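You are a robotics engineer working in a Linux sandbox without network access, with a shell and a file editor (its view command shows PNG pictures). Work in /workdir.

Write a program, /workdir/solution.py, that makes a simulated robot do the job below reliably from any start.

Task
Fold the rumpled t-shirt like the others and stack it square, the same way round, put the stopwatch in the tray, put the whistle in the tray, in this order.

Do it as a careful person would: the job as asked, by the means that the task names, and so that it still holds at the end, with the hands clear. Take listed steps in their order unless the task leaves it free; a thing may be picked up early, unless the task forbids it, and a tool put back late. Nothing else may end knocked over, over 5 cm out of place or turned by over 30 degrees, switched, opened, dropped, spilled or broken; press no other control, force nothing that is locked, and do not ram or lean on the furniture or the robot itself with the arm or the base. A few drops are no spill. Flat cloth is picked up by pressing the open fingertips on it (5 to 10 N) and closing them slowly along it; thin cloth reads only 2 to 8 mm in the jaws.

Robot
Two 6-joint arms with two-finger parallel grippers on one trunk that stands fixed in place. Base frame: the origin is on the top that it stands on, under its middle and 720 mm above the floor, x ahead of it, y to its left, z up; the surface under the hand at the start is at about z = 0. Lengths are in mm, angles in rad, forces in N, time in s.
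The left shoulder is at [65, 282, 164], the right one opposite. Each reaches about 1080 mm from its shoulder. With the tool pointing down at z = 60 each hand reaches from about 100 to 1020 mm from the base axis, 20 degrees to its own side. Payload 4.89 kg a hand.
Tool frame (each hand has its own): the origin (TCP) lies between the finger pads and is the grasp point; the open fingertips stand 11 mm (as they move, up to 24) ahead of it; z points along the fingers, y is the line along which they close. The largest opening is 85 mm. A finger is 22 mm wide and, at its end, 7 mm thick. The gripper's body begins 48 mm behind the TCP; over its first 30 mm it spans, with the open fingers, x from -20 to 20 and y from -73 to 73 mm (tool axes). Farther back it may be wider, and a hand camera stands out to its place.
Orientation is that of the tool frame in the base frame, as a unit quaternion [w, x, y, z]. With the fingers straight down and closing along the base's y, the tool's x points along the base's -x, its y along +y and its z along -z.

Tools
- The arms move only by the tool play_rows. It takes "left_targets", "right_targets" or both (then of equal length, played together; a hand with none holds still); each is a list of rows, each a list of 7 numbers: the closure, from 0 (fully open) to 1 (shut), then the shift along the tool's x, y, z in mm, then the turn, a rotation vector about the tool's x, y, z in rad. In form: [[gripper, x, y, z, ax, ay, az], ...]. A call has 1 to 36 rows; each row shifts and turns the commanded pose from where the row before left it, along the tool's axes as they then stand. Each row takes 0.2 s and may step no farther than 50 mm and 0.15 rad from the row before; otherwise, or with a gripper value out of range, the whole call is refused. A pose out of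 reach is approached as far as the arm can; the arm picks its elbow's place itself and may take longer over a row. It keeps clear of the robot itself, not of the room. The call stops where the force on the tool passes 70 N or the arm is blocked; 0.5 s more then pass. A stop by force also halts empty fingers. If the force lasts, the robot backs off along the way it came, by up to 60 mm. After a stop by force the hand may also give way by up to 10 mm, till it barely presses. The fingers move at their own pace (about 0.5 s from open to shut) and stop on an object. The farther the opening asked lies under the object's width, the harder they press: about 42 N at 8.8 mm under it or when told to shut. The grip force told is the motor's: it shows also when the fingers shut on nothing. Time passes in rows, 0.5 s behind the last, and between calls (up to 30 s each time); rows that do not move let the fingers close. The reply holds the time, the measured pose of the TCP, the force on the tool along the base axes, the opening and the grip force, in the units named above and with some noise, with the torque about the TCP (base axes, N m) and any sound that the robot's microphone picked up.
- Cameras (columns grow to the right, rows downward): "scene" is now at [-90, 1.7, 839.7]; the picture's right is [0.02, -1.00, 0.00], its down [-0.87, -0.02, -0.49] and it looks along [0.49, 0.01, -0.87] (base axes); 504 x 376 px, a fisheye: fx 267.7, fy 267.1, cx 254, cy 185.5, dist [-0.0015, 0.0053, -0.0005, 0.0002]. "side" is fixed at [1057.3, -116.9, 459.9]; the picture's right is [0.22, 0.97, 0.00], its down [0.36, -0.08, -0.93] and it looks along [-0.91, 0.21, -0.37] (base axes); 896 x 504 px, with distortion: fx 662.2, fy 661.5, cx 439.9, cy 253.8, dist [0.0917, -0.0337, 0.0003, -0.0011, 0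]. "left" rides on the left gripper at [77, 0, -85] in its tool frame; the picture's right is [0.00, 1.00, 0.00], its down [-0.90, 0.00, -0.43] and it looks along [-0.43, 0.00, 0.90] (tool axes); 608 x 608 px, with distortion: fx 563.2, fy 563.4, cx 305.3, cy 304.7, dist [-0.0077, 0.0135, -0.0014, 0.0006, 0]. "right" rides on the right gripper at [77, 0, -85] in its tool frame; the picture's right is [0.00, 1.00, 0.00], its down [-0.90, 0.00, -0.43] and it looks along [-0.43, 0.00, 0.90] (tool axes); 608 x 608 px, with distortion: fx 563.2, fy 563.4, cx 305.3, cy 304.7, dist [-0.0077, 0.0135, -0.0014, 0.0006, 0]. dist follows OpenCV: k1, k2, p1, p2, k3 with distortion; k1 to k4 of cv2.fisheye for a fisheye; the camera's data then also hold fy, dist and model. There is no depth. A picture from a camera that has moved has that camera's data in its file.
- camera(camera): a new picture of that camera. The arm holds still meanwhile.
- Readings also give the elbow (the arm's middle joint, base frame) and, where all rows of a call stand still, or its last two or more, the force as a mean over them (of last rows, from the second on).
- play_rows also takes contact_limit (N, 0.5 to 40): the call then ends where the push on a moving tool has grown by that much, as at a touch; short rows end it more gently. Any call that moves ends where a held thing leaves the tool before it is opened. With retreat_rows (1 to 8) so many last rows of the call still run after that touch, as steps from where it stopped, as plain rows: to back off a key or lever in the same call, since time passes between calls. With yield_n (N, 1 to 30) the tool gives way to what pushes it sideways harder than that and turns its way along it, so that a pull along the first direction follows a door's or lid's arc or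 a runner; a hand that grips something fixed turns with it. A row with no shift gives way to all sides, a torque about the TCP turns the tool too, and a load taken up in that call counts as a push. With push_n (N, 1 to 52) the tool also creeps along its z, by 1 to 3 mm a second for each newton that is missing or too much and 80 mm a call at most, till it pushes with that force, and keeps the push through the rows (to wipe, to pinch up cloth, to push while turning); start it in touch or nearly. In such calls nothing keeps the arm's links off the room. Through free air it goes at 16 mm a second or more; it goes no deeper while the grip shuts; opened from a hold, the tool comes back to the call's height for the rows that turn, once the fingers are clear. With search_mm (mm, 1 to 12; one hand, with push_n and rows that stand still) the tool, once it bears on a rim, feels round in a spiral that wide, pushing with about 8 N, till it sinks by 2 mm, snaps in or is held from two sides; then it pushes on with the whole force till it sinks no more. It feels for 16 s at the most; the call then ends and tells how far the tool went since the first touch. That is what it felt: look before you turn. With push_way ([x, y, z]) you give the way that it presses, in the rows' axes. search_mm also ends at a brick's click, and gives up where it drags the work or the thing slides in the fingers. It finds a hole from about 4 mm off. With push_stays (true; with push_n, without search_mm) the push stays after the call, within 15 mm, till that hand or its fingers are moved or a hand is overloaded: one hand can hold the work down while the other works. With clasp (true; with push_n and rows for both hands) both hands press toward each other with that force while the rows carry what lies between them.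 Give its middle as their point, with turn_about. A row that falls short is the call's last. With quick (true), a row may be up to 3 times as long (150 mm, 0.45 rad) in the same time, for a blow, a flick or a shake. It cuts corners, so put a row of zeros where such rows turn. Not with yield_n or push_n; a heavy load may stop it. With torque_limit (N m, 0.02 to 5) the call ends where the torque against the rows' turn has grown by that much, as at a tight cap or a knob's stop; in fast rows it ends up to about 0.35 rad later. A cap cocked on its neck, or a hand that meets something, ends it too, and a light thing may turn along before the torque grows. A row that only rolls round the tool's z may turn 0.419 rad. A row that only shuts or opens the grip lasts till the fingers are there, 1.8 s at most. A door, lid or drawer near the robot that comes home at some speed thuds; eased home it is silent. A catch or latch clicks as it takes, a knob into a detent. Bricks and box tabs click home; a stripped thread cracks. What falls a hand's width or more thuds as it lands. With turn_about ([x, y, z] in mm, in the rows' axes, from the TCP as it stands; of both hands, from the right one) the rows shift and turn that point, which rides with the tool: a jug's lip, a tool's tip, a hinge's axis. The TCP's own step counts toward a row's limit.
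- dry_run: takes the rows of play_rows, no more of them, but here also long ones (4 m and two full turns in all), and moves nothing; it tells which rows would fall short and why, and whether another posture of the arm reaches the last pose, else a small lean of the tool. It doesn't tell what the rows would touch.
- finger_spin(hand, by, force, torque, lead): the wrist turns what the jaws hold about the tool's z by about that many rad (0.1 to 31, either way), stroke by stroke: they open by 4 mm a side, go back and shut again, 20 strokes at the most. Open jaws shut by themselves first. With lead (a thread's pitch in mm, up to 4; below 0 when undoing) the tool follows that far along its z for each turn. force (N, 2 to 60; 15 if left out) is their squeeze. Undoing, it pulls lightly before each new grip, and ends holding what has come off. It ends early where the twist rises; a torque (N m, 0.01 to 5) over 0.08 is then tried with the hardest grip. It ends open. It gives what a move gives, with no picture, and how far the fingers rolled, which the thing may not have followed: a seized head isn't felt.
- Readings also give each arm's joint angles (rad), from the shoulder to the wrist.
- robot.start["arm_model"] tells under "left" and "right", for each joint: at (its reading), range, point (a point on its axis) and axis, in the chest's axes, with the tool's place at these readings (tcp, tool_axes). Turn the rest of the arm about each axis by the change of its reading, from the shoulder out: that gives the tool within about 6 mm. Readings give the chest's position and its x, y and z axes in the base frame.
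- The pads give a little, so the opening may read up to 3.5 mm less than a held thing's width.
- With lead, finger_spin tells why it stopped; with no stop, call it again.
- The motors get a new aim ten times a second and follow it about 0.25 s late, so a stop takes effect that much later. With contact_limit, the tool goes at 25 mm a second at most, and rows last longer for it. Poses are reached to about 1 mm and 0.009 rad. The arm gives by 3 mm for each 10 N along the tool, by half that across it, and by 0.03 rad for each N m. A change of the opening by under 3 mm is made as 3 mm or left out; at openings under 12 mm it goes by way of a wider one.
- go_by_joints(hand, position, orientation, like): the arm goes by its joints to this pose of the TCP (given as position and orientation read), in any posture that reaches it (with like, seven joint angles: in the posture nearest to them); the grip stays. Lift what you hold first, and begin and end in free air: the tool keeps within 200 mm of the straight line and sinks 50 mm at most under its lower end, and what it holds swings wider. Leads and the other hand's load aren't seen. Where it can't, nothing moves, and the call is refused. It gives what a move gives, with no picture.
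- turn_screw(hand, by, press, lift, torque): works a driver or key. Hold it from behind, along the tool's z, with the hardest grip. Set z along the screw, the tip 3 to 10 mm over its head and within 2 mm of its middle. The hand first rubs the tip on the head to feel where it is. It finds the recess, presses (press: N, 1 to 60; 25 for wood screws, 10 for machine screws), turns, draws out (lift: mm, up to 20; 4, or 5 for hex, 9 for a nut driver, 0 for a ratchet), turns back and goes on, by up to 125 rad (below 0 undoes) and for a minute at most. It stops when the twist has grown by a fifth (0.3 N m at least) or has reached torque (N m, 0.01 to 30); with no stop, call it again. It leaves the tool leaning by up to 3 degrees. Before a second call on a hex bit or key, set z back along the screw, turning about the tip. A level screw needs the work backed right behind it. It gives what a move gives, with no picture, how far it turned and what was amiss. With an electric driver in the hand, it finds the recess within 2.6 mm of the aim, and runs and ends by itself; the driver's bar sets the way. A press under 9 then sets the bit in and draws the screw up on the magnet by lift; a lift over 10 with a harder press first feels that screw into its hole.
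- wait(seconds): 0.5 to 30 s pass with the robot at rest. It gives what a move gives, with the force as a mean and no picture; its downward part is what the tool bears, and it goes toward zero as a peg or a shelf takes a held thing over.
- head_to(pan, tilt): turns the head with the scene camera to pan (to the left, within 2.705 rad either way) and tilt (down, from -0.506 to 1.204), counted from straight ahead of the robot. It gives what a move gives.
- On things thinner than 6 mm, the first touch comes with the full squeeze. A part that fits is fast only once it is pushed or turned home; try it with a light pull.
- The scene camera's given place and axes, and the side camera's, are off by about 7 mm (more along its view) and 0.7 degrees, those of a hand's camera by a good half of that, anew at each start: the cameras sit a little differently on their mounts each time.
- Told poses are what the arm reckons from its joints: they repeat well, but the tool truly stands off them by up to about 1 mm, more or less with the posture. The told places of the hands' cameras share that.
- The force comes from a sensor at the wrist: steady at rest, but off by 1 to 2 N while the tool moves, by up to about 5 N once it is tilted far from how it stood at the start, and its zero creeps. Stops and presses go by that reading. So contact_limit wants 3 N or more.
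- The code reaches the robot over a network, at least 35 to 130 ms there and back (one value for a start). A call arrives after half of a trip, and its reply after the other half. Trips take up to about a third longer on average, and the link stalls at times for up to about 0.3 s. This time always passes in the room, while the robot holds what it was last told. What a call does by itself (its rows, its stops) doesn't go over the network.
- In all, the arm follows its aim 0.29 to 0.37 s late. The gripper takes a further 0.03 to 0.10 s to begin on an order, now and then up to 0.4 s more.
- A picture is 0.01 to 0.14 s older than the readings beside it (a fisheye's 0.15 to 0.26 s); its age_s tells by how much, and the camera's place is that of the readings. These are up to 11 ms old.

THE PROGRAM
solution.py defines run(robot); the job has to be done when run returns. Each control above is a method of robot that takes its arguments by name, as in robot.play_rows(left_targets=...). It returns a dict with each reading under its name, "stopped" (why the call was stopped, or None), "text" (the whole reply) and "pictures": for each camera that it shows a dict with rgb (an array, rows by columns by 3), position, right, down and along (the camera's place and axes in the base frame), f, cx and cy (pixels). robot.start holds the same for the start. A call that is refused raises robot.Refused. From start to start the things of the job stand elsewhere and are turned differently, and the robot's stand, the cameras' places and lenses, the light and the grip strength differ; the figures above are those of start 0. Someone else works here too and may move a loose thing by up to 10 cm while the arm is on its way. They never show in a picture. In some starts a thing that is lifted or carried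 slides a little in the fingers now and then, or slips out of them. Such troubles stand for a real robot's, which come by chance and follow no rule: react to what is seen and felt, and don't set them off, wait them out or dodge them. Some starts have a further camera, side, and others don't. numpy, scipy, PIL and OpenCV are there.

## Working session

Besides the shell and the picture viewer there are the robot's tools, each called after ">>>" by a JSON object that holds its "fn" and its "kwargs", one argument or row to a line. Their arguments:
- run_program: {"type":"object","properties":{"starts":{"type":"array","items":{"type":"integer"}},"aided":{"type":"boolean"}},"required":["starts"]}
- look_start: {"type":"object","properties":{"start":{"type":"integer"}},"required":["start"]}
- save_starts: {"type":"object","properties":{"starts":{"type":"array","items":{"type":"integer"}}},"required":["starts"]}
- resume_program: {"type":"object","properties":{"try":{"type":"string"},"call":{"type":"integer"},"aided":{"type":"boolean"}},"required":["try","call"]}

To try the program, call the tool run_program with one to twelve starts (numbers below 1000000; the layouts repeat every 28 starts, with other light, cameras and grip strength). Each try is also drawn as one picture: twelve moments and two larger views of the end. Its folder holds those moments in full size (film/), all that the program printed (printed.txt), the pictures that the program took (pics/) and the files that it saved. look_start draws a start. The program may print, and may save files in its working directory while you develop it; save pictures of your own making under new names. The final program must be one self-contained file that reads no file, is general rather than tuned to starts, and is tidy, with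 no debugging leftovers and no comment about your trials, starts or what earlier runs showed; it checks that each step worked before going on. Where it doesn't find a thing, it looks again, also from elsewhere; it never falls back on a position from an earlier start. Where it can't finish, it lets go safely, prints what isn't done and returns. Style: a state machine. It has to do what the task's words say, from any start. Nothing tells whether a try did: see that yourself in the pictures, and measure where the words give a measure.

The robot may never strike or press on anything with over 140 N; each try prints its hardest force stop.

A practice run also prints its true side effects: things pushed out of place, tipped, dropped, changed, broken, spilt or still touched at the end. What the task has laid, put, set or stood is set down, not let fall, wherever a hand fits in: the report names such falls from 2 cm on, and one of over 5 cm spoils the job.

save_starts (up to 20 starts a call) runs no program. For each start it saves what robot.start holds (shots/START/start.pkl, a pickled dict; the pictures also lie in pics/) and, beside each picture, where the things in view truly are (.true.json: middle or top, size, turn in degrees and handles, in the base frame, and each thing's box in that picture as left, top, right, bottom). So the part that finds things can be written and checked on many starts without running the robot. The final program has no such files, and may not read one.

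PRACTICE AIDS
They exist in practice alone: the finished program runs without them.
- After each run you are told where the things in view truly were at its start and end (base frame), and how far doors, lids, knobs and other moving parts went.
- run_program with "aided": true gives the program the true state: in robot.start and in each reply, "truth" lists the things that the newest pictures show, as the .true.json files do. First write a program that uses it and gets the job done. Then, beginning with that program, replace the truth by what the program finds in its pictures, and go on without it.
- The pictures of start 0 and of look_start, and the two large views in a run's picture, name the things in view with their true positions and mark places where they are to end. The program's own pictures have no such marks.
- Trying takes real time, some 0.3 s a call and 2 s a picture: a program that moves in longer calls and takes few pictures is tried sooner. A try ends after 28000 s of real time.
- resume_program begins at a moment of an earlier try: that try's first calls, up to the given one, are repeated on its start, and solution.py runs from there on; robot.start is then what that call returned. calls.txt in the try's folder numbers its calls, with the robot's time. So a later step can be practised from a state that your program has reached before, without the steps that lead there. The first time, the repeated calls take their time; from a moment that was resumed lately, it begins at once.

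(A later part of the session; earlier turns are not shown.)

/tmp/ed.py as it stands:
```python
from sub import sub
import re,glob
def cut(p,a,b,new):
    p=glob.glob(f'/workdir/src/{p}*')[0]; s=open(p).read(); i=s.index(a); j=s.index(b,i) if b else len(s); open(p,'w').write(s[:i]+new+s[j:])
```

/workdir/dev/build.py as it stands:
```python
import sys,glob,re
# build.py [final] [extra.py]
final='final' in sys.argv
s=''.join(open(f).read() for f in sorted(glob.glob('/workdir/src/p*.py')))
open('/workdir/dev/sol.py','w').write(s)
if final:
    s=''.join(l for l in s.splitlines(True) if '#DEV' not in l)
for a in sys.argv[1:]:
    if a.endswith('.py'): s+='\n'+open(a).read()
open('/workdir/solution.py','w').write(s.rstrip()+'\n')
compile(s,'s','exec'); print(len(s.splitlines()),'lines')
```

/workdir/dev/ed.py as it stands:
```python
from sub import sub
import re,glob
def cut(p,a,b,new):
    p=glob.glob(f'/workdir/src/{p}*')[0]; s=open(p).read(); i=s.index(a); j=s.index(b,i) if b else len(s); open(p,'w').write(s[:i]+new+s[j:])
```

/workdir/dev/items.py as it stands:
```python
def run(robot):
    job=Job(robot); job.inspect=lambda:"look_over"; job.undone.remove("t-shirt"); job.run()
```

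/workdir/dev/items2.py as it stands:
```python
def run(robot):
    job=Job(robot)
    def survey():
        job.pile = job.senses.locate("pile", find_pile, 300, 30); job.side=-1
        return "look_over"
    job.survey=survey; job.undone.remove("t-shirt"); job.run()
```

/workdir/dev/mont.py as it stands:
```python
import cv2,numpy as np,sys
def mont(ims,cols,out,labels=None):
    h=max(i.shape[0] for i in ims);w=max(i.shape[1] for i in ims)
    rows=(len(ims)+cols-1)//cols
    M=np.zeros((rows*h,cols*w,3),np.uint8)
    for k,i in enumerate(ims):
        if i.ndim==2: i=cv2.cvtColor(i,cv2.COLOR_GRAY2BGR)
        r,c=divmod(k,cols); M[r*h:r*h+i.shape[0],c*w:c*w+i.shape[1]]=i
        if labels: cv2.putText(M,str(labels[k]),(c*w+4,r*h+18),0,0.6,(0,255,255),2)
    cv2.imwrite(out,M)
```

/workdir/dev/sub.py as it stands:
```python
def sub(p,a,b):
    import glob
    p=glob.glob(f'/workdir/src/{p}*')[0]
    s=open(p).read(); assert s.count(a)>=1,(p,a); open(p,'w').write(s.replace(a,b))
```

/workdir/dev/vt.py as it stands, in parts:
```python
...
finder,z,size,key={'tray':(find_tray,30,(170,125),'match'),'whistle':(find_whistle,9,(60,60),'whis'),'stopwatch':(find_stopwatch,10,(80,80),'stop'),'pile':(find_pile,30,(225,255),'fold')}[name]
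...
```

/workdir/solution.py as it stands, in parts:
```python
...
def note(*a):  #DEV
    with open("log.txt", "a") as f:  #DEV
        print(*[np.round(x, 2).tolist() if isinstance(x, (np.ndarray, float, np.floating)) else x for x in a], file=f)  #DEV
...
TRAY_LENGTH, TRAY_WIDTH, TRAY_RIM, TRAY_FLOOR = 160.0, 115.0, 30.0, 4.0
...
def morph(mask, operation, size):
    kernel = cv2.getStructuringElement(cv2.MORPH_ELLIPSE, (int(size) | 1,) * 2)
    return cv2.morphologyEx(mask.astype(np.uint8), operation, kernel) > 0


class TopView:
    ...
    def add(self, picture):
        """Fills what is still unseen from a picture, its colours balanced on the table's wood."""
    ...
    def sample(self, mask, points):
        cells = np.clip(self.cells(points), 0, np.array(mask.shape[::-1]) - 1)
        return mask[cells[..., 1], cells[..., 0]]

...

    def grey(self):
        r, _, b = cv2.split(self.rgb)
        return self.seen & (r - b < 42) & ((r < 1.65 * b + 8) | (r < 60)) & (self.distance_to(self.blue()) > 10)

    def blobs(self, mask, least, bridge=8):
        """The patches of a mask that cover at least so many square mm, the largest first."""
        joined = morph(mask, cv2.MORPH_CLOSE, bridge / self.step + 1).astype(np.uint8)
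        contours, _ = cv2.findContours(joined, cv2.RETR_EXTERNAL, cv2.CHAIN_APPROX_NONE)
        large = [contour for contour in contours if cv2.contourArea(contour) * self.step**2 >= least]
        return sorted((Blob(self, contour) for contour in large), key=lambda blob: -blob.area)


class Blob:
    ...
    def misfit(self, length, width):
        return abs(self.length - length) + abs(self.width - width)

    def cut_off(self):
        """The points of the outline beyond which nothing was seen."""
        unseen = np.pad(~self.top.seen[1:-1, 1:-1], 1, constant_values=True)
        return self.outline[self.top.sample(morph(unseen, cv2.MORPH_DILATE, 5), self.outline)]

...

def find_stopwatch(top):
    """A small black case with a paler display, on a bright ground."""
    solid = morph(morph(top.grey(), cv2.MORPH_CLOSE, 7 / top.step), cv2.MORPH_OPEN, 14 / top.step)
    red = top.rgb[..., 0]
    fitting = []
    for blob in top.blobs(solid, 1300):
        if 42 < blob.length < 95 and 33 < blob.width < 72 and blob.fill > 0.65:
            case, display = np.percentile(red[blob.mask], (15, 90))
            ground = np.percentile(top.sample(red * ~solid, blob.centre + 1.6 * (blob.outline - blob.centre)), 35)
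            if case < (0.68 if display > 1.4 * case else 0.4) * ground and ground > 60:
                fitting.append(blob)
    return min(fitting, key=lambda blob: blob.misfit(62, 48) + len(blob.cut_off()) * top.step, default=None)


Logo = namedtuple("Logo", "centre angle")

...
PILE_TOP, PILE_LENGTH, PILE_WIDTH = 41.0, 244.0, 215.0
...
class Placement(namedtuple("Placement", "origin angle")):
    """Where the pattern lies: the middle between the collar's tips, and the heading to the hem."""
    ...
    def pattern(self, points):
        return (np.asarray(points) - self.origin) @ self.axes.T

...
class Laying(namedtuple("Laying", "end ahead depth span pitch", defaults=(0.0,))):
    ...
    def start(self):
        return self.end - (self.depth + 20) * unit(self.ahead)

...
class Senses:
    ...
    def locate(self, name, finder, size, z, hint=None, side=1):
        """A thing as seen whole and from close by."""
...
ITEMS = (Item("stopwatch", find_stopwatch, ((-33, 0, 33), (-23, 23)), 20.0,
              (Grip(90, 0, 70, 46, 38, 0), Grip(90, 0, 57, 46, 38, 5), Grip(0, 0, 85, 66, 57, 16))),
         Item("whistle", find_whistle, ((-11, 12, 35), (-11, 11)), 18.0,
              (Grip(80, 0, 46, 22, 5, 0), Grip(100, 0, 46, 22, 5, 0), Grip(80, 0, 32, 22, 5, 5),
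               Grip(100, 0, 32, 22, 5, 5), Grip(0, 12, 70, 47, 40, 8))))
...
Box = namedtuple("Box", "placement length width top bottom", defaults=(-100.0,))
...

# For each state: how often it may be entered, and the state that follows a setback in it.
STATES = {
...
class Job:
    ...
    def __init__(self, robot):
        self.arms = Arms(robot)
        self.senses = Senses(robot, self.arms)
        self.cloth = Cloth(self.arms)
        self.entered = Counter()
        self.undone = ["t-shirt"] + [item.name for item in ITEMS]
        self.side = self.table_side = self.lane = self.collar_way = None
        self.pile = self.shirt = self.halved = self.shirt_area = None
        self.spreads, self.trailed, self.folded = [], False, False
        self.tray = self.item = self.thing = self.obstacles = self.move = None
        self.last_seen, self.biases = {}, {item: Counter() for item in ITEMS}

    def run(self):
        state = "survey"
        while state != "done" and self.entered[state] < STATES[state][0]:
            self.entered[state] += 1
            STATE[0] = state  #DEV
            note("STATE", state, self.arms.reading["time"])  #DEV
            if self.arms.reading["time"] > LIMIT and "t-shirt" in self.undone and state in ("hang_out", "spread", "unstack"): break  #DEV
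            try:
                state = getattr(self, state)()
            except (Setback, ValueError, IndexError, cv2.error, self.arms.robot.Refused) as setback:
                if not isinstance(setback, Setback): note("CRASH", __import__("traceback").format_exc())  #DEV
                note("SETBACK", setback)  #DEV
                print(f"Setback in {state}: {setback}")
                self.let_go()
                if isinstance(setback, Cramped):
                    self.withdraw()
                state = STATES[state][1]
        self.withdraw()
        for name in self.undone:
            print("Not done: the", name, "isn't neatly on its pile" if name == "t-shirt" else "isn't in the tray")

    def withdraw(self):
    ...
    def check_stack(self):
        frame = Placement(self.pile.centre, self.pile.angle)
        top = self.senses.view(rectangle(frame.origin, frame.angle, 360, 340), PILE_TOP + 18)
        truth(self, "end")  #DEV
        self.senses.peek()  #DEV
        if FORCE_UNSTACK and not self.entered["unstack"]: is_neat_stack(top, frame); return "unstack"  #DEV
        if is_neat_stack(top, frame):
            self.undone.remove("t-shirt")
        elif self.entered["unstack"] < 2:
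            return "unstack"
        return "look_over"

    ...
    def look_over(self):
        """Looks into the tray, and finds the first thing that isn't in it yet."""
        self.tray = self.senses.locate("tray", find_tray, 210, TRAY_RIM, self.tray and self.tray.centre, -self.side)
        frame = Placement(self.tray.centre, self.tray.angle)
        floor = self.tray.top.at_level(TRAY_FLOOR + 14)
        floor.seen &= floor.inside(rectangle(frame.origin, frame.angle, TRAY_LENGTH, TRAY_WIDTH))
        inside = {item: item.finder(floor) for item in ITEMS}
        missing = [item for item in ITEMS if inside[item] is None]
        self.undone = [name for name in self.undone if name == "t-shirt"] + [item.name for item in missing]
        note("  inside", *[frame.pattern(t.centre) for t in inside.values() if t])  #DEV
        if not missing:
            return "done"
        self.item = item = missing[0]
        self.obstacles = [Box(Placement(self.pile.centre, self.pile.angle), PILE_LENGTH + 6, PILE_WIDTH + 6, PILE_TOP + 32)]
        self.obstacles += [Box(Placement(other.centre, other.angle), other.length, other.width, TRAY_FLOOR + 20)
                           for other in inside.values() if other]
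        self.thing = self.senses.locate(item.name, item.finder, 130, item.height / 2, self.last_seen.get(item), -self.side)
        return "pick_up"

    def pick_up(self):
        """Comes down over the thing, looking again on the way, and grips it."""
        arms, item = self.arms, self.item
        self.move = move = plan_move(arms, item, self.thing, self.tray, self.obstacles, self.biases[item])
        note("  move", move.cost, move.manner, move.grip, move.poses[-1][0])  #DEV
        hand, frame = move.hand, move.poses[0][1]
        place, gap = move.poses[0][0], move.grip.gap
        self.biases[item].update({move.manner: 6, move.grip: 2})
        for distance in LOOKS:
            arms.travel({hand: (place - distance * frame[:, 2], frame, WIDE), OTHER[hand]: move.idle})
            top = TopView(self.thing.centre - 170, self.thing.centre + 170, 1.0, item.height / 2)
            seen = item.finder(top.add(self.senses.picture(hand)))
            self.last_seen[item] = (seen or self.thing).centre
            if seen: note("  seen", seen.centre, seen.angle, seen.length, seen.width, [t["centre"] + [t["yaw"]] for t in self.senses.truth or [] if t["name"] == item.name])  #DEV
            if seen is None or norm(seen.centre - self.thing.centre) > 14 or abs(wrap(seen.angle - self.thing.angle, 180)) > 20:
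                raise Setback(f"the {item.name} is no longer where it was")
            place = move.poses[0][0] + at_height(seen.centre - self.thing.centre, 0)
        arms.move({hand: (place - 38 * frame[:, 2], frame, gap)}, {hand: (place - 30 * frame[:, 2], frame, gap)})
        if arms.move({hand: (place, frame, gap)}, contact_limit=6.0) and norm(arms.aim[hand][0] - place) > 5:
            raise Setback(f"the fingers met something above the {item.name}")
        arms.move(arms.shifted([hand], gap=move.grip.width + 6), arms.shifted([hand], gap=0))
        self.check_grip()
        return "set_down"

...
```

>>> {"fn": "run_program", "kwargs": {
  "starts": [257,259,241,284,289,292,293,297,299,300,303,306],
  "aided": true
}}

```text
start 257: the program ran to its end; ended at 97 s after 55 calls; force stops 0; side effects: none; picture: runs/044_start257/film.png
truly, at the start (base frame, mm): rumpled team t-shirt middle [355.0, -300.0, 26.0], its own corners (two of the hem, then the upper outer ends) [[404.0, -267.0, 6.0], [388.0, -318.0, 2.0], [339.0, -269.0, 1.0], [385.0, -443.0, 7.0]], the middle of its top edge [323.0, -346.0, 2.0], 20% lying open; stopwatch middle [248.0, 47.0, 10.0], turned 105.0 degrees; match tray top [208.0, 265.0, 4.0], turned 180.0 degrees; whistle middle [189.0, 383.0, 9.0], turned 165.0 degrees; folded team t-shirt middle [527.0, 107.0, 31.0], turned 88.0 degrees; folded team t-shirt middle [518.0, 106.0, 10.0], turned 85.0 degrees; tray middle [208.0, 265.0, 15.0], turned 180.0 degrees
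truly, at the end (base frame, mm): rumpled team t-shirt middle [355.0, -300.0, 26.0], its own corners (two of the hem, then the upper outer ends) [[404.0, -267.0, 6.0], [388.0, -318.0, 2.0], [339.0, -269.0, 1.0], [385.0, -443.0, 7.0]], the middle of its top edge [323.0, -346.0, 2.0], 20% lying open; stopwatch middle [232.0, 264.0, 14.0], turned 90.0 degrees; match tray top [208.0, 265.0, 4.0], turned 180.0 degrees; whistle middle [169.0, 263.0, 13.0], turned 85.0 degrees; folded team t-shirt middle [527.0, 107.0, 31.0], turned 88.0 degrees; folded team t-shirt middle [518.0, 106.0, 10.0], turned 85.0 degrees; tray middle [208.0, 265.0, 15.0], turned 180.0 degrees

start 259: the program ran to its end; ended at 82 s after 55 calls; force stops 0; side effects: none; picture: runs/044_start259/film.png
truly, at the start (base frame, mm): rumpled team t-shirt middle [389.0, 18.0, 26.0], its own corners (two of the hem, then the upper outer ends) [[432.0, 59.0, 6.0], [424.0, 6.0, 2.0], [368.0, 46.0, 1.0], [442.0, -118.0, 7.0]], the middle of its top edge [365.0, -32.0, 2.0], 21% lying open; stopwatch middle [235.0, 397.0, 10.0], turned -121.0 degrees; match tray top [226.0, 622.0, 4.0], turned 19.0 degrees; whistle middle [480.0, 640.0, 9.0], turned 28.0 degrees; tray middle [226.0, 622.0, 15.0], turned 19.0 degrees
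truly, at the end (base frame, mm): rumpled team t-shirt middle [389.0, 18.0, 26.0], its own corners (two of the hem, then the upper outer ends) [[432.0, 59.0, 6.0], [424.0, 6.0, 2.0], [368.0, 46.0, 1.0], [442.0, -118.0, 7.0]], the middle of its top edge [365.0, -32.0, 2.0], 21% lying open; stopwatch middle [254.0, 630.0, 14.0], turned -70.0 degrees; match tray top [226.0, 622.0, 4.0], turned 19.0 degrees; whistle middle [186.0, 610.0, 13.0], turned -72.0 degrees; folded team t-shirt middle [495.0, 384.0, 31.0], turned 67.0 degrees; folded team t-shirt middle [485.0, 380.0, 10.0], turned 64.0 degrees

start 241: the program ran to its end; ended at 81 s after 43 calls; force stops 0; side effects: none; picture: runs/044_start241/film.png
truly, at the start (base frame, mm): rumpled team t-shirt middle [432.0, -275.0, 26.0], its own corners (two of the hem, then the upper outer ends) [[492.0, -272.0, 6.0], [451.0, -307.0, 2.0], [435.0, -240.0, 1.0], [383.0, -412.0, 7.0]], the middle of its top edge [381.0, -297.0, 2.0], 20% lying open; stopwatch middle [245.0, -32.0, 10.0], turned -50.0 degrees; match tray top [211.0, 249.0, 4.0], turned -159.0 degrees; whistle middle [385.0, 265.0, 9.0], turned -175.0 degrees; folded team t-shirt middle [488.0, 81.0, 31.0], turned 98.0 degrees; folded team t-shirt middle [477.0, 70.0, 10.0], turned 95.0 degrees
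truly, at the end (base frame, mm): rumpled team t-shirt middle [432.0, -275.0, 26.0], its own corners (two of the hem, then the upper outer ends) [[492.0, -272.0, 6.0], [451.0, -307.0, 2.0], [435.0, -240.0, 1.0], [383.0, -412.0, 7.0]], the middle of its top edge [381.0, -297.0, 2.0], 20% lying open; stopwatch middle [244.0, 259.0, 14.0], turned -69.0 degrees; match tray top [211.0, 249.0, 4.0], turned -159.0 degrees; whistle middle [172.0, 238.0, 13.0], turned 101.0 degrees; folded team t-shirt middle [488.0, 81.0, 31.0], turned 98.0 degrees; folded team t-shirt middle [477.0, 70.0, 10.0], turned 95.0 degrees; tray middle [211.0, 249.0, 15.0], turned -159.0 degrees

start 284: the program ran to its end; ended at 68 s after 43 calls; force stops 0; side effects: none; picture: runs/044_start284/film.png
truly, at the start (base frame, mm): rumpled team t-shirt middle [399.0, -212.0, 26.0], its own corners (two of the hem, then the upper outer ends) [[441.0, -169.0, 6.0], [435.0, -222.0, 2.0], [377.0, -185.0, 1.0], [458.0, -345.0, 7.0]], the middle of its top edge [378.0, -263.0, 2.0], 20% lying open; stopwatch middle [76.0, -72.0, 10.0], turned -165.0 degrees; match tray top [197.0, 176.0, 4.0], turned -1.0 degrees; whistle middle [231.0, 317.0, 9.0], turned 79.0 degrees; folded team t-shirt middle [475.0, 177.0, 31.0], turned 106.0 degrees; folded team t-shirt middle [465.0, 164.0, 10.0], turned 104.0 degrees
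truly, at the end (base frame, mm): rumpled team t-shirt middle [399.0, -212.0, 26.0], its own corners (two of the hem, then the upper outer ends) [[441.0, -169.0, 6.0], [435.0, -222.0, 2.0], [377.0, -185.0, 1.0], [458.0, -345.0, 7.0]], the middle of its top edge [378.0, -263.0, 2.0], 20% lying open; stopwatch middle [169.0, 181.0, 14.0], turned -91.0 degrees; match tray top [197.0, 176.0, 4.0], turned -1.0 degrees; whistle middle [242.0, 179.0, 13.0], turned 67.0 degrees; folded team t-shirt middle [475.0, 177.0, 31.0], turned 106.0 degrees; folded team t-shirt middle [465.0, 164.0, 10.0], turned 104.0 degrees; tray middle [197.0, 176.0, 15.0], turned -1.0 degrees

start 289: the program ran to its end; ended at 81 s after 45 calls; force stops 0; side effects: none; picture: runs/044_start289/film.png
truly, at the start (base frame, mm): rumpled team t-shirt middle [301.0, -282.0, 26.0], its own corners (two of the hem, then the upper outer ends) [[353.0, -252.0, 6.0], [333.0, -302.0, 2.0], [288.0, -250.0, 1.0], [321.0, -426.0, 7.0]], the middle of its top edge [266.0, -325.0, 2.0], 21% lying open; stopwatch middle [194.0, 0.0, 10.0], turned 68.0 degrees; match tray top [202.0, 258.0, 4.0], turned -33.0 degrees; whistle middle [346.0, 315.0, 9.0], turned -71.0 degrees; folded team t-shirt middle [495.0, 110.0, 31.0], turned 77.0 degrees; folded team t-shirt middle [485.0, 112.0, 10.0], turned 74.0 degrees; tray middle [202.0, 258.0, 15.0], turned -33.0 degrees
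truly, at the end (base frame, mm): rumpled team t-shirt middle [301.0, -282.0, 26.0], its own corners (two of the hem, then the upper outer ends) [[353.0, -252.0, 6.0], [333.0, -302.0, 2.0], [288.0, -250.0, 1.0], [321.0, -426.0, 7.0]], the middle of its top edge [266.0, -325.0, 2.0], 21% lying open; stopwatch middle [218.0, 248.0, 14.0], turned 58.0 degrees; match tray top [202.0, 258.0, 4.0], turned -33.0 degrees; whistle middle [170.0, 281.0, 13.0], turned -137.0 degrees; folded team t-shirt middle [495.0, 110.0, 31.0], turned 77.0 degrees; folded team t-shirt middle [485.0, 112.0, 10.0], turned 74.0 degrees; tray middle [202.0, 258.0, 15.0], turned -33.0 degrees

start 292: the program ran to its end; ended at 78 s after 47 calls; force stops 0; side effects: none; picture: runs/044_start292/film.png
truly, at the start (base frame, mm): rumpled team t-shirt middle [354.0, -302.0, 26.0], its own corners (two of the hem, then the upper outer ends) [[409.0, -279.0, 6.0], [383.0, -326.0, 2.0], [345.0, -269.0, 1.0], [355.0, -448.0, 7.0]], the middle of its top edge [314.0, -340.0, 2.0], 20% lying open; stopwatch middle [235.0, -83.0, 10.0], turned 60.0 degrees; match tray top [235.0, 335.0, 4.0], turned 76.0 degrees; whistle middle [399.0, 381.0, 9.0], turned 39.0 degrees; folded team t-shirt middle [504.0, 125.0, 31.0], turned 98.0 degrees; folded team t-shirt middle [492.0, 114.0, 10.0], turned 96.0 degrees
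truly, at the end (base frame, mm): rumpled team t-shirt middle [354.0, -302.0, 26.0], its own corners (two of the hem, then the upper outer ends) [[409.0, -279.0, 6.0], [383.0, -326.0, 2.0], [345.0, -269.0, 1.0], [355.0, -448.0, 7.0]], the middle of its top edge [314.0, -340.0, 2.0], 20% lying open; stopwatch middle [225.0, 300.0, 14.0], turned 76.0 degrees; match tray top [235.0, 333.0, 4.0], turned 76.0 degrees; whistle middle [252.0, 358.0, 13.0], turned -19.0 degrees; folded team t-shirt middle [504.0, 125.0, 31.0], turned 98.0 degrees; folded team t-shirt middle [492.0, 114.0, 10.0], turned 96.0 degrees; tray middle [235.0, 333.0, 15.0], turned 76.0 degrees

start 293: the program ran to its end; ended at 94 s after 61 calls; force stops 0; side effects: none; picture: runs/044_start293/film.png
truly, at the start (base frame, mm): rumpled team t-shirt middle [430.0, -219.0, 26.0], its own corners (two of the hem, then the upper outer ends) [[479.0, -185.0, 6.0], [463.0, -237.0, 2.0], [413.0, -189.0, 1.0], [462.0, -362.0, 7.0]], the middle of its top edge [399.0, -265.0, 2.0], 21% lying open; stopwatch middle [128.0, -9.0, 10.0], turned -58.0 degrees; match tray top [246.0, 240.0, 4.0], turned 88.0 degrees; whistle middle [383.0, 364.0, 9.0], turned -33.0 degrees; folded team t-shirt middle [498.0, 119.0, 31.0], turned 112.0 degrees; folded team t-shirt middle [489.0, 108.0, 10.0], turned 109.0 degrees
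truly, at the end (base frame, mm): rumpled team t-shirt middle [430.0, -219.0, 26.0], its own corners (two of the hem, then the upper outer ends) [[479.0, -185.0, 6.0], [463.0, -237.0, 2.0], [413.0, -189.0, 1.0], [462.0, -362.0, 7.0]], the middle of its top edge [399.0, -265.0, 2.0], 21% lying open; stopwatch middle [246.0, 271.0, 14.0], turned 178.0 degrees; match tray top [246.0, 240.0, 4.0], turned 88.0 degrees; whistle middle [256.0, 190.0, 13.0], turned -31.0 degrees; folded team t-shirt middle [498.0, 119.0, 31.0], turned 112.0 degrees; folded team t-shirt middle [489.0, 108.0, 10.0], turned 109.0 degrees; tray middle [246.0, 240.0, 15.0], turned 88.0 degrees

start 297: the program ran to its end; ended at 78 s after 45 calls; force stops 0; side effects: none; picture: runs/044_start297/film.png
truly, at the start (base frame, mm): rumpled team t-shirt middle [432.0, -275.0, 26.0], its own corners (two of the hem, then the upper outer ends) [[492.0, -272.0, 6.0], [451.0, -307.0, 2.0], [435.0, -240.0, 1.0], [383.0, -412.0, 7.0]], the middle of its top edge [381.0, -297.0, 2.0], 20% lying open; stopwatch middle [245.0, -32.0, 10.0], turned -50.0 degrees; match tray top [211.0, 249.0, 4.0], turned -159.0 degrees; whistle middle [385.0, 265.0, 9.0], turned -175.0 degrees; folded team t-shirt middle [488.0, 81.0, 31.0], turned 98.0 degrees; folded team t-shirt middle [477.0, 70.0, 10.0], turned 95.0 degrees
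truly, at the end (base frame, mm): rumpled team t-shirt middle [432.0, -275.0, 26.0], its own corners (two of the hem, then the upper outer ends) [[492.0, -272.0, 6.0], [451.0, -307.0, 2.0], [435.0, -240.0, 1.0], [383.0, -412.0, 7.0]], the middle of its top edge [381.0, -297.0, 2.0], 20% lying open; stopwatch middle [237.0, 256.0, 14.0], turned 111.0 degrees; match tray top [211.0, 249.0, 4.0], turned -159.0 degrees; whistle middle [172.0, 232.0, 13.0], turned 103.0 degrees; folded team t-shirt middle [488.0, 81.0, 31.0], turned 98.0 degrees; folded team t-shirt middle [477.0, 70.0, 10.0], turned 95.0 degrees; tray middle [211.0, 249.0, 15.0], turned -159.0 degrees

start 299: the program ran to its end; ended at 69 s after 43 calls; force stops 0; side effects: none; picture: runs/044_start299/film.png
truly, at the start (base frame, mm): rumpled team t-shirt middle [290.0, -205.0, 26.0], its own corners (two of the hem, then the upper outer ends) [[331.0, -163.0, 6.0], [325.0, -216.0, 2.0], [268.0, -178.0, 1.0], [347.0, -340.0, 7.0]], the middle of its top edge [267.0, -256.0, 2.0], 20% lying open; stopwatch middle [300.0, 15.0, 10.0], turned -154.0 degrees; match tray top [246.0, 290.0, 4.0], turned 88.0 degrees; whistle middle [298.0, 425.0, 9.0], turned -4.0 degrees; folded team t-shirt middle [518.0, 241.0, 31.0], turned 89.0 degrees; folded team t-shirt middle [509.0, 239.0, 10.0], turned 87.0 degrees
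truly, at the end (base frame, mm): rumpled team t-shirt middle [290.0, -205.0, 26.0], its own corners (two of the hem, then the upper outer ends) [[331.0, -163.0, 6.0], [325.0, -216.0, 2.0], [268.0, -178.0, 1.0], [347.0, -340.0, 7.0]], the middle of its top edge [267.0, -256.0, 2.0], 20% lying open; stopwatch middle [244.0, 257.0, 14.0], turned 178.0 degrees; match tray top [246.0, 290.0, 4.0], turned 88.0 degrees; whistle middle [237.0, 321.0, 13.0], turned -48.0 degrees; folded team t-shirt middle [518.0, 241.0, 31.0], turned 89.0 degrees; folded team t-shirt middle [509.0, 239.0, 10.0], turned 87.0 degrees; tray middle [246.0, 290.0, 15.0], turned 88.0 degrees

start 300: the program ran to its end; ended at 98 s after 56 calls; force stops 0; side effects: none; picture: runs/044_start300/film.png
truly, at the start (base frame, mm): rumpled team t-shirt middle [380.0, -98.0, 26.0], its own corners (two of the hem, then the upper outer ends) [[436.0, -76.0, 6.0], [409.0, -123.0, 2.0], [372.0, -64.0, 1.0], [378.0, -244.0, 7.0]], the middle of its top edge [339.0, -135.0, 2.0], 20% lying open; stopwatch middle [214.0, 32.0, 10.0], turned 102.0 degrees; match tray top [216.0, 324.0, 4.0], turned 70.0 degrees; whistle middle [337.0, 527.0, 9.0], turned -118.0 degrees; folded team t-shirt middle [511.0, 256.0, 31.0], turned 99.0 degrees; folded team t-shirt middle [500.0, 245.0, 10.0], turned 96.0 degrees
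truly, at the end (base frame, mm): rumpled team t-shirt middle [380.0, -98.0, 26.0], its own corners (two of the hem, then the upper outer ends) [[436.0, -76.0, 6.0], [409.0, -123.0, 2.0], [372.0, -64.0, 1.0], [378.0, -244.0, 7.0]], the middle of its top edge [339.0, -135.0, 2.0], 20% lying open; stopwatch middle [222.0, 356.0, 14.0], turned 70.0 degrees; match tray top [216.0, 324.0, 4.0], turned 70.0 degrees; whistle middle [195.0, 303.0, 13.0], turned 159.0 degrees; folded team t-shirt middle [511.0, 256.0, 31.0], turned 99.0 degrees; folded team t-shirt middle [500.0, 245.0, 10.0], turned 96.0 degrees; tray middle [216.0, 324.0, 15.0], turned 70.0 degrees
Setback in pick_up: the stopwatch is no longer where it was

start 303: the program ran to its end; ended at 85 s after 45 calls; force stops 0; side effects: none; picture: runs/044_start303/film.png
truly, at the start (base frame, mm): rumpled team t-shirt middle [384.0, -223.0, 26.0], its own corners (two of the hem, then the upper outer ends) [[444.0, -215.0, 6.0], [406.0, -254.0, 2.0], [384.0, -188.0, 1.0], [348.0, -365.0, 7.0]], the middle of its top edge [336.0, -250.0, 2.0], 20% lying open; stopwatch middle [239.0, 52.0, 10.0], turned -110.0 degrees; match tray top [214.0, 295.0, 4.0], turned -121.0 degrees; whistle middle [417.0, 308.0, 9.0], turned 25.0 degrees; folded team t-shirt middle [497.0, 53.0, 31.0], turned 109.0 degrees; folded team t-shirt middle [488.0, 41.0, 10.0], turned 107.0 degrees; tray middle [214.0, 295.0, 15.0], turned -121.0 degrees
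truly, at the end (base frame, mm): rumpled team t-shirt middle [384.0, -223.0, 26.0], its own corners (two of the hem, then the upper outer ends) [[444.0, -215.0, 6.0], [406.0, -254.0, 2.0], [384.0, -188.0, 1.0], [348.0, -365.0, 7.0]], the middle of its top edge [336.0, -250.0, 2.0], 20% lying open; stopwatch middle [229.0, 315.0, 14.0], turned -31.0 degrees; match tray top [214.0, 295.0, 4.0], turned -121.0 degrees; whistle middle [200.0, 256.0, 13.0], turned 123.0 degrees; folded team t-shirt middle [497.0, 53.0, 31.0], turned 109.0 degrees; folded team t-shirt middle [488.0, 41.0, 10.0], turned 107.0 degrees; tray middle [214.0, 295.0, 15.0], turned -121.0 degrees

start 306: the program ran to its end; ended at 74 s after 45 calls; force stops 0; side effects: none; picture: runs/044_start306/film.png
truly, at the start (base frame, mm): rumpled team t-shirt middle [308.0, -240.0, 26.0], its own corners (two of the hem, then the upper outer ends) [[366.0, -227.0, 6.0], [332.0, -269.0, 2.0], [304.0, -206.0, 1.0], [283.0, -384.0, 7.0]], the middle of its top edge [262.0, -271.0, 2.0], 20% lying open; stopwatch middle [206.0, -65.0, 10.0], turned 98.0 degrees; match tray top [209.0, 219.0, 4.0], turned 126.0 degrees; whistle middle [340.0, 362.0, 9.0], turned 105.0 degrees; folded team t-shirt middle [501.0, 176.0, 31.0], turned 85.0 degrees; folded team t-shirt middle [492.0, 178.0, 10.0], turned 82.0 degrees
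truly, at the end (base frame, mm): rumpled team t-shirt middle [308.0, -240.0, 26.0], its own corners (two of the hem, then the upper outer ends) [[366.0, -227.0, 6.0], [332.0, -269.0, 2.0], [304.0, -206.0, 1.0], [283.0, -384.0, 7.0]], the middle of its top edge [262.0, -271.0, 2.0], 20% lying open; stopwatch middle [222.0, 200.0, 14.0], turned 36.0 degrees; match tray top [209.0, 219.0, 4.0], turned 126.0 degrees; whistle middle [178.0, 251.0, 13.0], turned 97.0 degrees; folded team t-shirt middle [501.0, 176.0, 31.0], turned 85.0 degrees; folded team t-shirt middle [492.0, 178.0, 10.0], turned 82.0 degrees; tray middle [209.0, 219.0, 15.0], turned 126.0 degrees
```

```bash
cd /workdir && for d in runs/044*; do printf "\n$d "; grep -B1 "STATE set_down" $d/log.txt | grep rows | awk '{printf "%s ", $NF}'; grep "  move \|touched\|SETBACK" $d/log.txt | sed 's/Grip(angle=//; s/along=.*gap=//; s/, width.*//' | cut -c1-60 | tr -d '\n'; done
```

```text
runs/044_start241 46.1 21.6   move 3.56 ('left', 0, 12) 90, 70  touched True 0.24  move 5.01 ('left', 0, -12) 80, 46  touched True 2.43
runs/044_start257 45.9 21.7   move 3.94 ('left', 1, 24) 90, 70  touched True 0.06  move 10.69 ('right', 0, -36) 80, 46  touched True -2.61
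runs/044_start259 46.0 22.0   move 5.91 ('left', 0, -24) 90, 70  touched True 0.26  move 5.01 ('left', 1, -12) 80, 46  touched True -0.67
runs/044_start284 46.0 21.6   move 4.66 ('right', 1, -12) 90, 70  touched True 3.94  move 5.24 ('left', 0, -24) 100, 46  touched True 0.29
runs/044_start289 46.1 46.4   move 2.69 ('left', 0, -12) 90, 70  touched True 0.34  move 15.76 ('left', 0, -36) 0, 70  touched True 0.23
runs/044_start292 45.9 21.8   move 4.75 ('right', 1, -12) 90, 70  touched True 0.24  move 5.64 ('left', 1, 36) 80, 46  touched True -0.41
runs/044_start293 46.1 21.8   move 4.88 ('left', 1, 24) 90, 70  touched True 0.26  move 3.7 ('left', 1, 0) 100, 46  touched True -0.53
runs/044_start297 46.0 21.6   move 3.73 ('right', 1, 0) 90, 70  touched True 0.54  move 4.5 ('left', 0, -12) 80, 46  touched True 0.63
runs/044_start299 46.0 22.0   move 3.05 ('right', 0, -12) 90, 70  touched True 0.34  move 4.66 ('left', 1, 24) 80, 46  touched True -1.21
runs/044_start300 46.0 22.1   move 5.99 ('right', 1, 24) 90, 70  touched True -0.04  move 15.53 ('right', 1, -12) 90, 57SETBACK the stopwatch is no longer where it was  move 5.76 ('left', 0, -36) 80, 46  touched True 0.29
runs/044_start303 46.0 21.6   move 4.43 ('right', 0, 12) 90, 70  touched True 0.44  move 4.71 ('left', 1, -12) 100, 46  touched True 0.03
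runs/044_start306 46.0 21.6   move 2.8 ('right', 1, 0) 90, 70  touched True 1.04  move 5.54 ('left', 1, -12) 100, 46  touched True 0.23
```

```bash
cd /workdir && sed -n '/STATE set_down/,$p' runs/044_start300/log.txt | cut -c1-150 | grep -v rows | head -34; python3 dev/v.py 044 'p01[0-9]*' 360 300
```

```text
STATE set_down 30.3
  picture 11 right
  tray mismatch 0.0
  TROUBLE stopped in row 1 (right hand): the force on the tool changed by as much as was asked; the commanded pose now lies on the row's line, as far 
  touched True -0.04
STATE look_over 39.0
  routes [-100.0, -44.0, -77.0, -31.0, -6.0, 18.0] 18
  picture 12 right
  found tray [218.01, 321.25] 69.59 153.68 117.11
  inside
  picture 13 left
  found stopwatch [222.1, 359.36] 159.44 62.68 48.64
STATE pick_up 47.7
  move 15.53 ('right', 1, -12) Grip(angle=90, along=0, gap=57, width=46, least=38, dislike=5) [232.71, 347.79, 30.16]
  routes [-76.0, 0.0] 26
  picture 14 right
  seen [223.74, 364.63] 160.02 73.79 71.14 [[222.0, 356.0, 14.0, 70.0]]
  picture 15 right
SETBACK the stopwatch is no longer where it was
STATE look_over 60.4
  routes [-54.0, 0.0] 13
  picture 16 left
  found tray [215.78, 325.99] 69.78 160.07 116.51
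  inside [33.65, 3.76]
  picture 17 scene
  picture 18 scene
  picture 19 left
  picture 20 left
  found whistle [340.58, 538.7] -103.53 47.51 23.36
STATE pick_up 72.7
  move 5.76 ('left', 0, -36) Grip(angle=80, along=0, gap=46, width=22, least=5, dislike=0) [218.72, 292.94, 31.81]
  picture 21 left
  seen [338.46, 534.97] -103.8 51.39 23.05 [[337.0, 527.0, 9.0, -118.0]]
  picture 22 left
10
```

View /workdir/v/a.png

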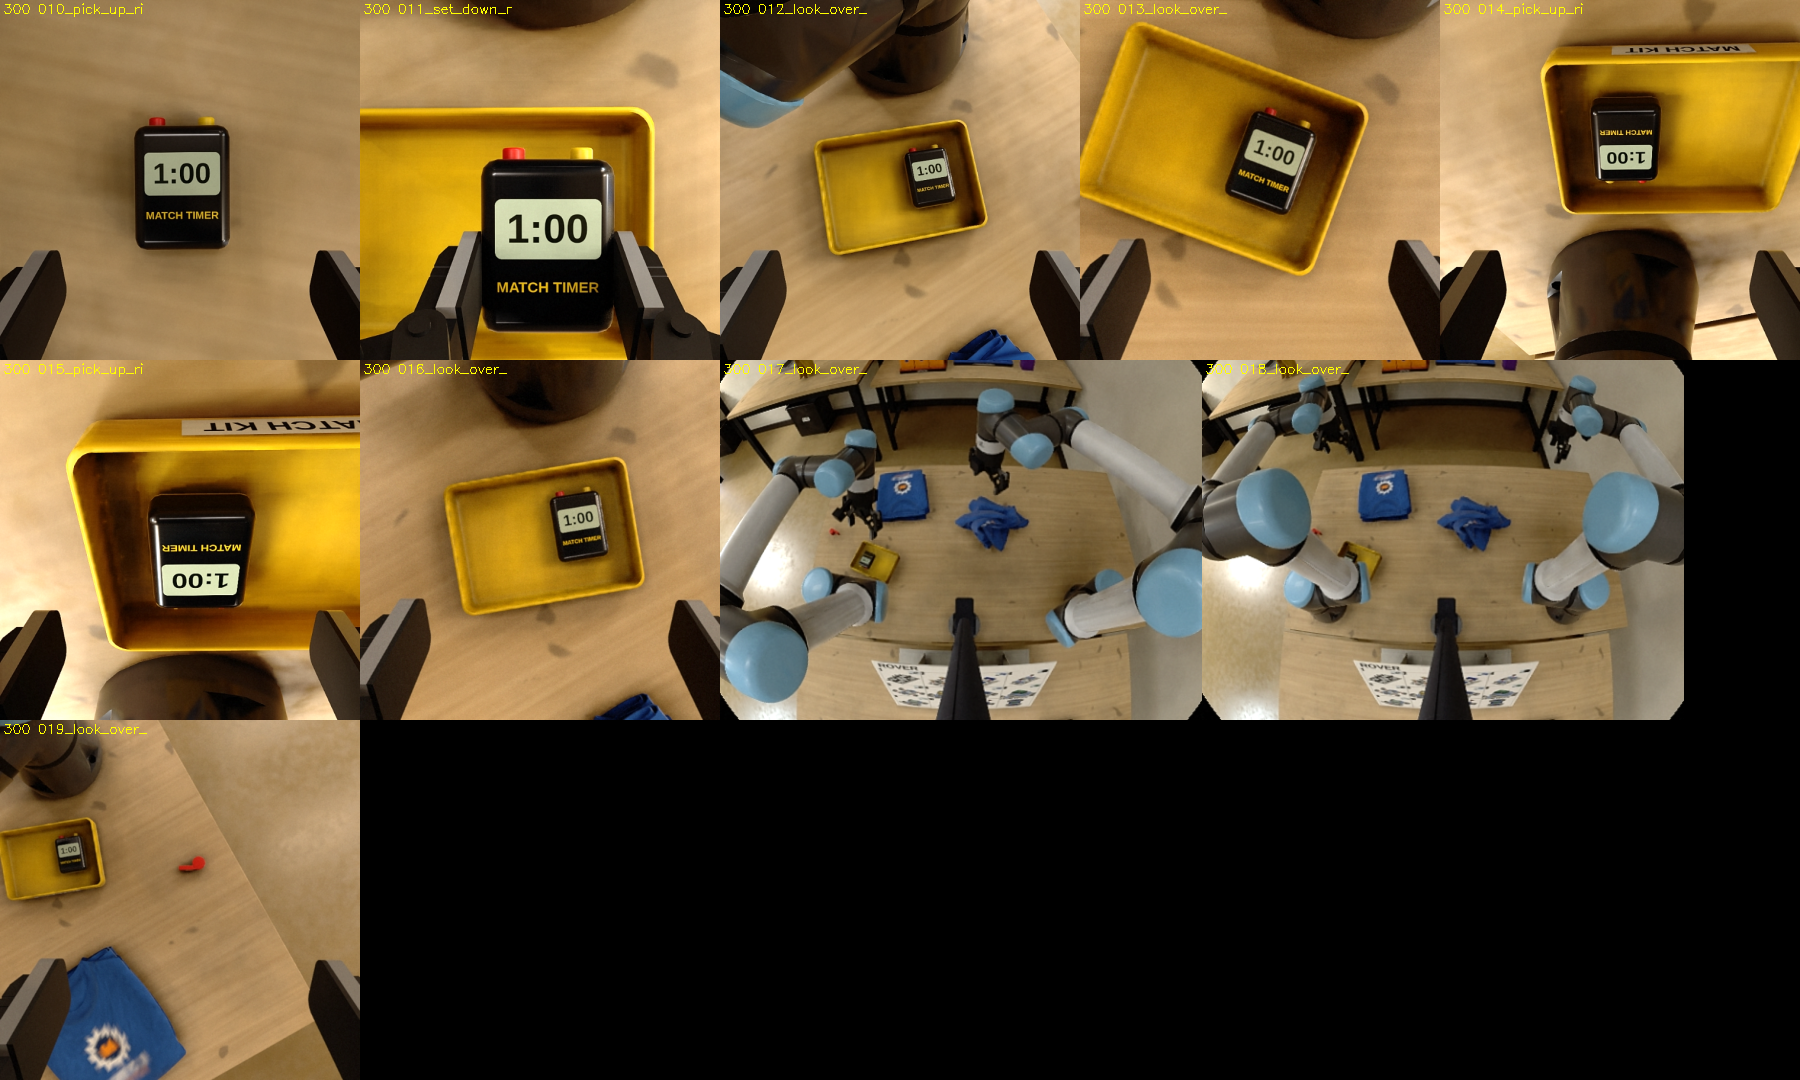

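```bash
cd /workdir && python3 dev/vt.py stopwatch 0 '03[4-9],04?' && PYTHONPATH=dev:$PYTHONPATH python3 - <<'E'
from ed import *
sub('p3','''    def grey(self):
        r, _, b = cv2.split(self.rgb)
        return self.seen & (r - b < 42) & ((r < 1.65 * b + 8) | (r < 60)) &''','''    def grey(self, black=60):
        r, _, b = cv2.split(self.rgb)
        return self.seen & (r - b < 42) & ((r < 1.65 * b + 8) | (r < black)) &''')
cut('p3','def find_stopwatch','Logo = namedtuple','''def find_stopwatch(top):
    """A small black case with a paler display, on a bright ground."""
    red, fitting = top.rgb[..., 0], []
    for black in (60, 28):
        solid = morph(morph(top.grey(black), cv2.MORPH_CLOSE, 7 / top.step), cv2.MORPH_OPEN, 14 / top.step)
        for blob in top.blobs(solid, 1300):
            if 42 < blob.length < 95 and 33 < blob.width < 72 and blob.fill > 0.65:
                case, display = np.percentile(red[blob.mask], (15, 90))
                ground = np.percentile(top.sample(red * ~solid, blob.centre + 1.6 * (blob.outline - blob.centre)), 35)
                if case < (0.68 if display > 1.4 * case else 0.4) * ground and ground > 60:
                    fitting.append(blob)
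    return min(fitting, key=lambda blob: blob.misfit(62, 48) + len(blob.cut_off()) * top.step, default=None)


''')
cut('p6','        inside = {item: item.finder(floor)','    def pick_up','''        self.obstacles = [Box(Placement(self.pile.centre, self.pile.angle), PILE_LENGTH + 6, PILE_WIDTH + 6, PILE_TOP + 32)]
        for item in ITEMS:
            self.item, hint = item, self.last_seen.get(item)
            self.done.discard(item.name)
            thing = item.finder(floor) or self.senses.locate(item.name, item.finder, 130, item.height / 2, hint, -self.side)
            note("  inside?", item.name, frame.pattern(thing.centre))  #DEV
            if (np.abs(frame.pattern(thing.outline)) > (TRAY_LENGTH / 2 + 3, TRAY_WIDTH / 2 + 3)).any():
                self.thing = thing
                return "pick_up"
            self.done.add(item.name)
            self.obstacles.append(Box(Placement(thing.centre, thing.angle), thing.length, thing.width, TRAY_FLOOR + 20))
        return "done"

''')
sub('p6','        self.undone = ["t-shirt"] + [item.name for item in ITEMS]\n','        self.done = set()\n')
sub('p6','"t-shirt" in self.undone and','"t-shirt" not in self.done and')
sub('p6','''        for name in self.undone:
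            print("Not done: the", name, "isn't neatly on its pile" if name == "t-shirt" else "isn't in the tray")
''','''        for name, goal in GOALS.items():
            if name not in self.done:
                print(f"Not done: the {name} isn't {goal}")
''')
sub('p6','self.undone.remove("t-shirt")','self.done.add("t-shirt")')
sub('p6','# For each state:','''GOALS = {"t-shirt": "neatly on its pile", "stopwatch": "in the tray", "whistle": "in the tray"}

# For each state:''')
E
sed -i 's/job.undone.remove/job.done.add/' dev/items.py dev/items2.py; python3 dev/build.py; grep -n undone solution.py; python3 dev/vt.py stopwatch 0 '03[4-9],04?'; python3 dev/vt.py stopwatch 1 '03[4-9],04?'
```

```text
stopwatch 0.0 n 447 missed 4 bad 6 pct 2/50/98 [[0.9, 4.0, 9.6], [0.0, 0.5, 2.0], [57.8, 62.0, 73.9], [44.0, 46.8, 54.6]]
1722 lines
stopwatch 0.0 n 447 missed 0 bad 2 pct 2/50/98 [[0.8, 4.0, 8.6], [0.0, 0.5, 2.0], [57.9, 61.4, 71.8], [43.9, 46.3, 51.7]]
stopwatch 1.0 n 447 missed 4 bad 7 pct 2/50/98 [[0.7, 3.9, 8.5], [0.0, 0.5, 2.8], [57.5, 61.4, 72.0], [43.7, 46.5, 54.3]]
```

```bash
cd /workdir && python3 dev/build.py final && grep -n "DEV\|note(\|pickle\|truth\|open(\|print(" solution.py; awk 'length>120' solution.py | wc -l; awk 'length>130{print FILENAME":"NR": "length}' solution.py; python3 -m pyflakes solution.py 2>&1 | head; python3 - <<'E'
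import ast,re,collections
s=open('/workdir/solution.py').read(); t=ast.parse(s)
names=collections.Counter(re.findall(r'[A-Za-z_]\w*',re.sub(r'""".*?"""|#[^\n]*','',s,flags=re.S)))
for n in ast.walk(t):
    if isinstance(n,(ast.FunctionDef,ast.ClassDef)) and names[n.name]<2: print('unused def',n.name)
    if isinstance(n,ast.Name) and isinstance(n.ctx,ast.Store) and names[n.id]<2: print('unused name',n.id,n.lineno)
    if isinstance(n,ast.Attribute) and isinstance(n.ctx,ast.Store) and names[n.attr]<2: print('unused attr',n.attr,n.lineno)
    if isinstance(n,ast.FunctionDef):
        loads={x.id for x in ast.walk(n) if isinstance(x,ast.Name) and isinstance(x.ctx,ast.Load)}
        for x in ast.walk(n):
            nm=x.id if isinstance(x,ast.Name) and isinstance(x.ctx,ast.Store) else x.arg if isinstance(x,ast.arg) else None
            if nm and nm not in loads and nm not in('_','self'): print('unused local',n.name,nm)
print(re.findall(r'\n\n\n\n+',s), [m.start() for m in re.finditer(r'[^\n]\n\n?(def|class) ',s)])
E
grep -n "^\s*#" solution.py | cut -c1-150
```

```text
1649 lines
899:    def lies_open(self, leeway):
1292:                print(f"Setback in {state}: {setback}")
1300:                print(f"Not done: the {name} isn't {goal}")
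1429:        if shirt.lies_open(leeway=np.clip(self.entered["spread"] - 1, 0, 2)) and turned < 115:
21
solution.py:694: 131
solution.py:1509: 144
python3.13: No module named pyflakes
[] []
63:# ---------------------------------------------------------------- the arms' geometry
185:# A station on a way: the fingertips of one or two hands, the heading that they close along,
186:# the pitch that they should have, and how much that pitch matters.
291:# ---------------------------------------------------------------- moving the arms
481:# ---------------------------------------------------------------- seeing
768:# ---------------------------------------------------------------- the shirt's pattern
770:# Pattern points are (down from the collar's tips, to the left of the middle line).
811:# An edge to hang the shirt by: how doubtful it is, two places to pinch, the heading to lay it toward so that
812:# the chest is up, the heading of the collar from that one, and how far the shirt hangs down.
815:# The shirt folded in half: the pattern set square to the fold, and how far down it the top and the fold are.
933:    # The bare pile lies lower than the plane of this view, so it looks shorter than it is.
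937:# ---------------------------------------------------------------- looking and handling
1138:# ---------------------------------------------------------------- planning a small thing's move
1140:# A grip closes at an angle to the thing's length and so far along it, from a gap down to a width
1141:# that may read as little as `least`.
1151:# How a grip may be set off the thing's middle to keep off a wall, in shares of the play between gap and width.
1157:# The poses of a move lead from the grip to the tray's floor; `idle` is the other hand's aim meanwhile.
1249:# ---------------------------------------------------------------- the job
1253:# For each state: how often it may be entered, and the state that follows a setback in it.
1355:    # -------- finding the shirt
1443:    # -------- opening it out
1485:            # In a lane that is far out, the shirt is laid askew so that both arms have room at its top edge.
1524:    # -------- folding it
1583:    # -------- the small things
```

```bash
cd /workdir && for f in src/p[0-6]*.py; do awk -v f=$f 'length>120 && !/#DEV/{print substr(f,5,2)":"NR":"$0}' $f; done
```

```text
p1:92:        self.spare = np.min([400 * slack - 20, radius - 160, UPPER_ARM + FOREARM - 8 - np.hypot(far, np.maximum(high, 190)),
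p1:155:                cost += 0.3 * np.abs(postures.joints[:, 5] - rolls[hand]) + (count == 1) * crossing(hand, postures.places)
p2:136:        high = [(*pose_of_joints(hand, (swing, -0.35, 1.5, 1.15, math.pi / 2, roll)), self.aim[hand][2]) for swing in (0.3, 0.7)]
p3:215:    wrong = top.yellow() & (top.distance_to(expected) > 9) | (top.distance_to(top.yellow()) > 9) & (top.distance_to(~expected) > 9)
p4:5:HALF_PATTERN = [(12, 0), (10, 32), (0, 57), (13, 72), (49, 158), (126, 268), (214, 209), (208, 172), (482, 170), (482, 0)]
p4:87:            step = np.linalg.solve(slopes.T * weights @ slopes + np.eye(3), slopes.T * weights @ dot(local - goals, normals))
p4:88:            placement = Placement.putting(pivot, placement.world(pivot + step[:2]), placement.angle + math.degrees(step[2] / 100))
p4:128:                ("left", (shoulders[1], hems[1]), 30, 90, None, 410), ("right", (shoulders[-1], hems[-1]), 30, -90, None, 410)):
p4:157:        sized = abs(folds.mean() - tops.min() - PILE_LENGTH) < 22 + leeway and tops.min() > -12 - leeway and tops.max() < 45
p5:44:        return and_off([pair(self.end - back * unit(self.ahead), max(back, 8), self.ahead, self.span, self.pitch, weight)
p5:153:            return {hand: (tool_place(tips[hand] + height * UP, frames[hand], width), frames[hand], width) for hand in tips}
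p5:169:        arms.move(*(at(1.5 * share, gap * (1 - share)) for share in shares), at(2.3, 0), at(3.4, 0), at(2.3, 0), at(3.4, 0))
p5:213:        self.arms.move(*({hand: blend(laid[hand], off[hand], share) for hand in laid} for share in (0.15, 0.3)), off, up)
p5:318:        places = np.linspace(lifted, at_height(goal, lifted[2]), len(shares)) + np.outer(4 * shares * (1 - shares), (bend, 0, 0))
p6:216:        tips = sorted(rectangle(frame.origin, frame.angle, 160, 150)[::2], key=lambda tip: norm(tip - self.lane_point(0)))
p6:238:        tail = self.loose_cloth(self.senses.view(rectangle(self.lane_point(0.5, -100), 0, 240, 300), 8, hands=[OTHER[first]]))
p6:275:                doubt = edge.doubt + 10 * (ahead != aheads[0]) + (45 if self.spreads[-1:] == [edge.name] else 5) * self.spreads.count(edge.name)
p6:310:        way, stations = min(((cloth.plan(stations), stations) for stations in options), key=lambda option: option[0].cost)
p6:364:        self.obstacles = [Box(Placement(self.pile.centre, self.pile.angle), PILE_LENGTH + 6, PILE_WIDTH + 6, PILE_TOP + 32)]
p6:368:            thing = item.finder(floor) or self.senses.locate(item.name, item.finder, 130, item.height / 2, hint, -self.side)
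p6:391:            if seen is None or norm(seen.centre - self.thing.centre) > 14 or abs(wrap(seen.angle - self.thing.angle, 180)) > 20:
```

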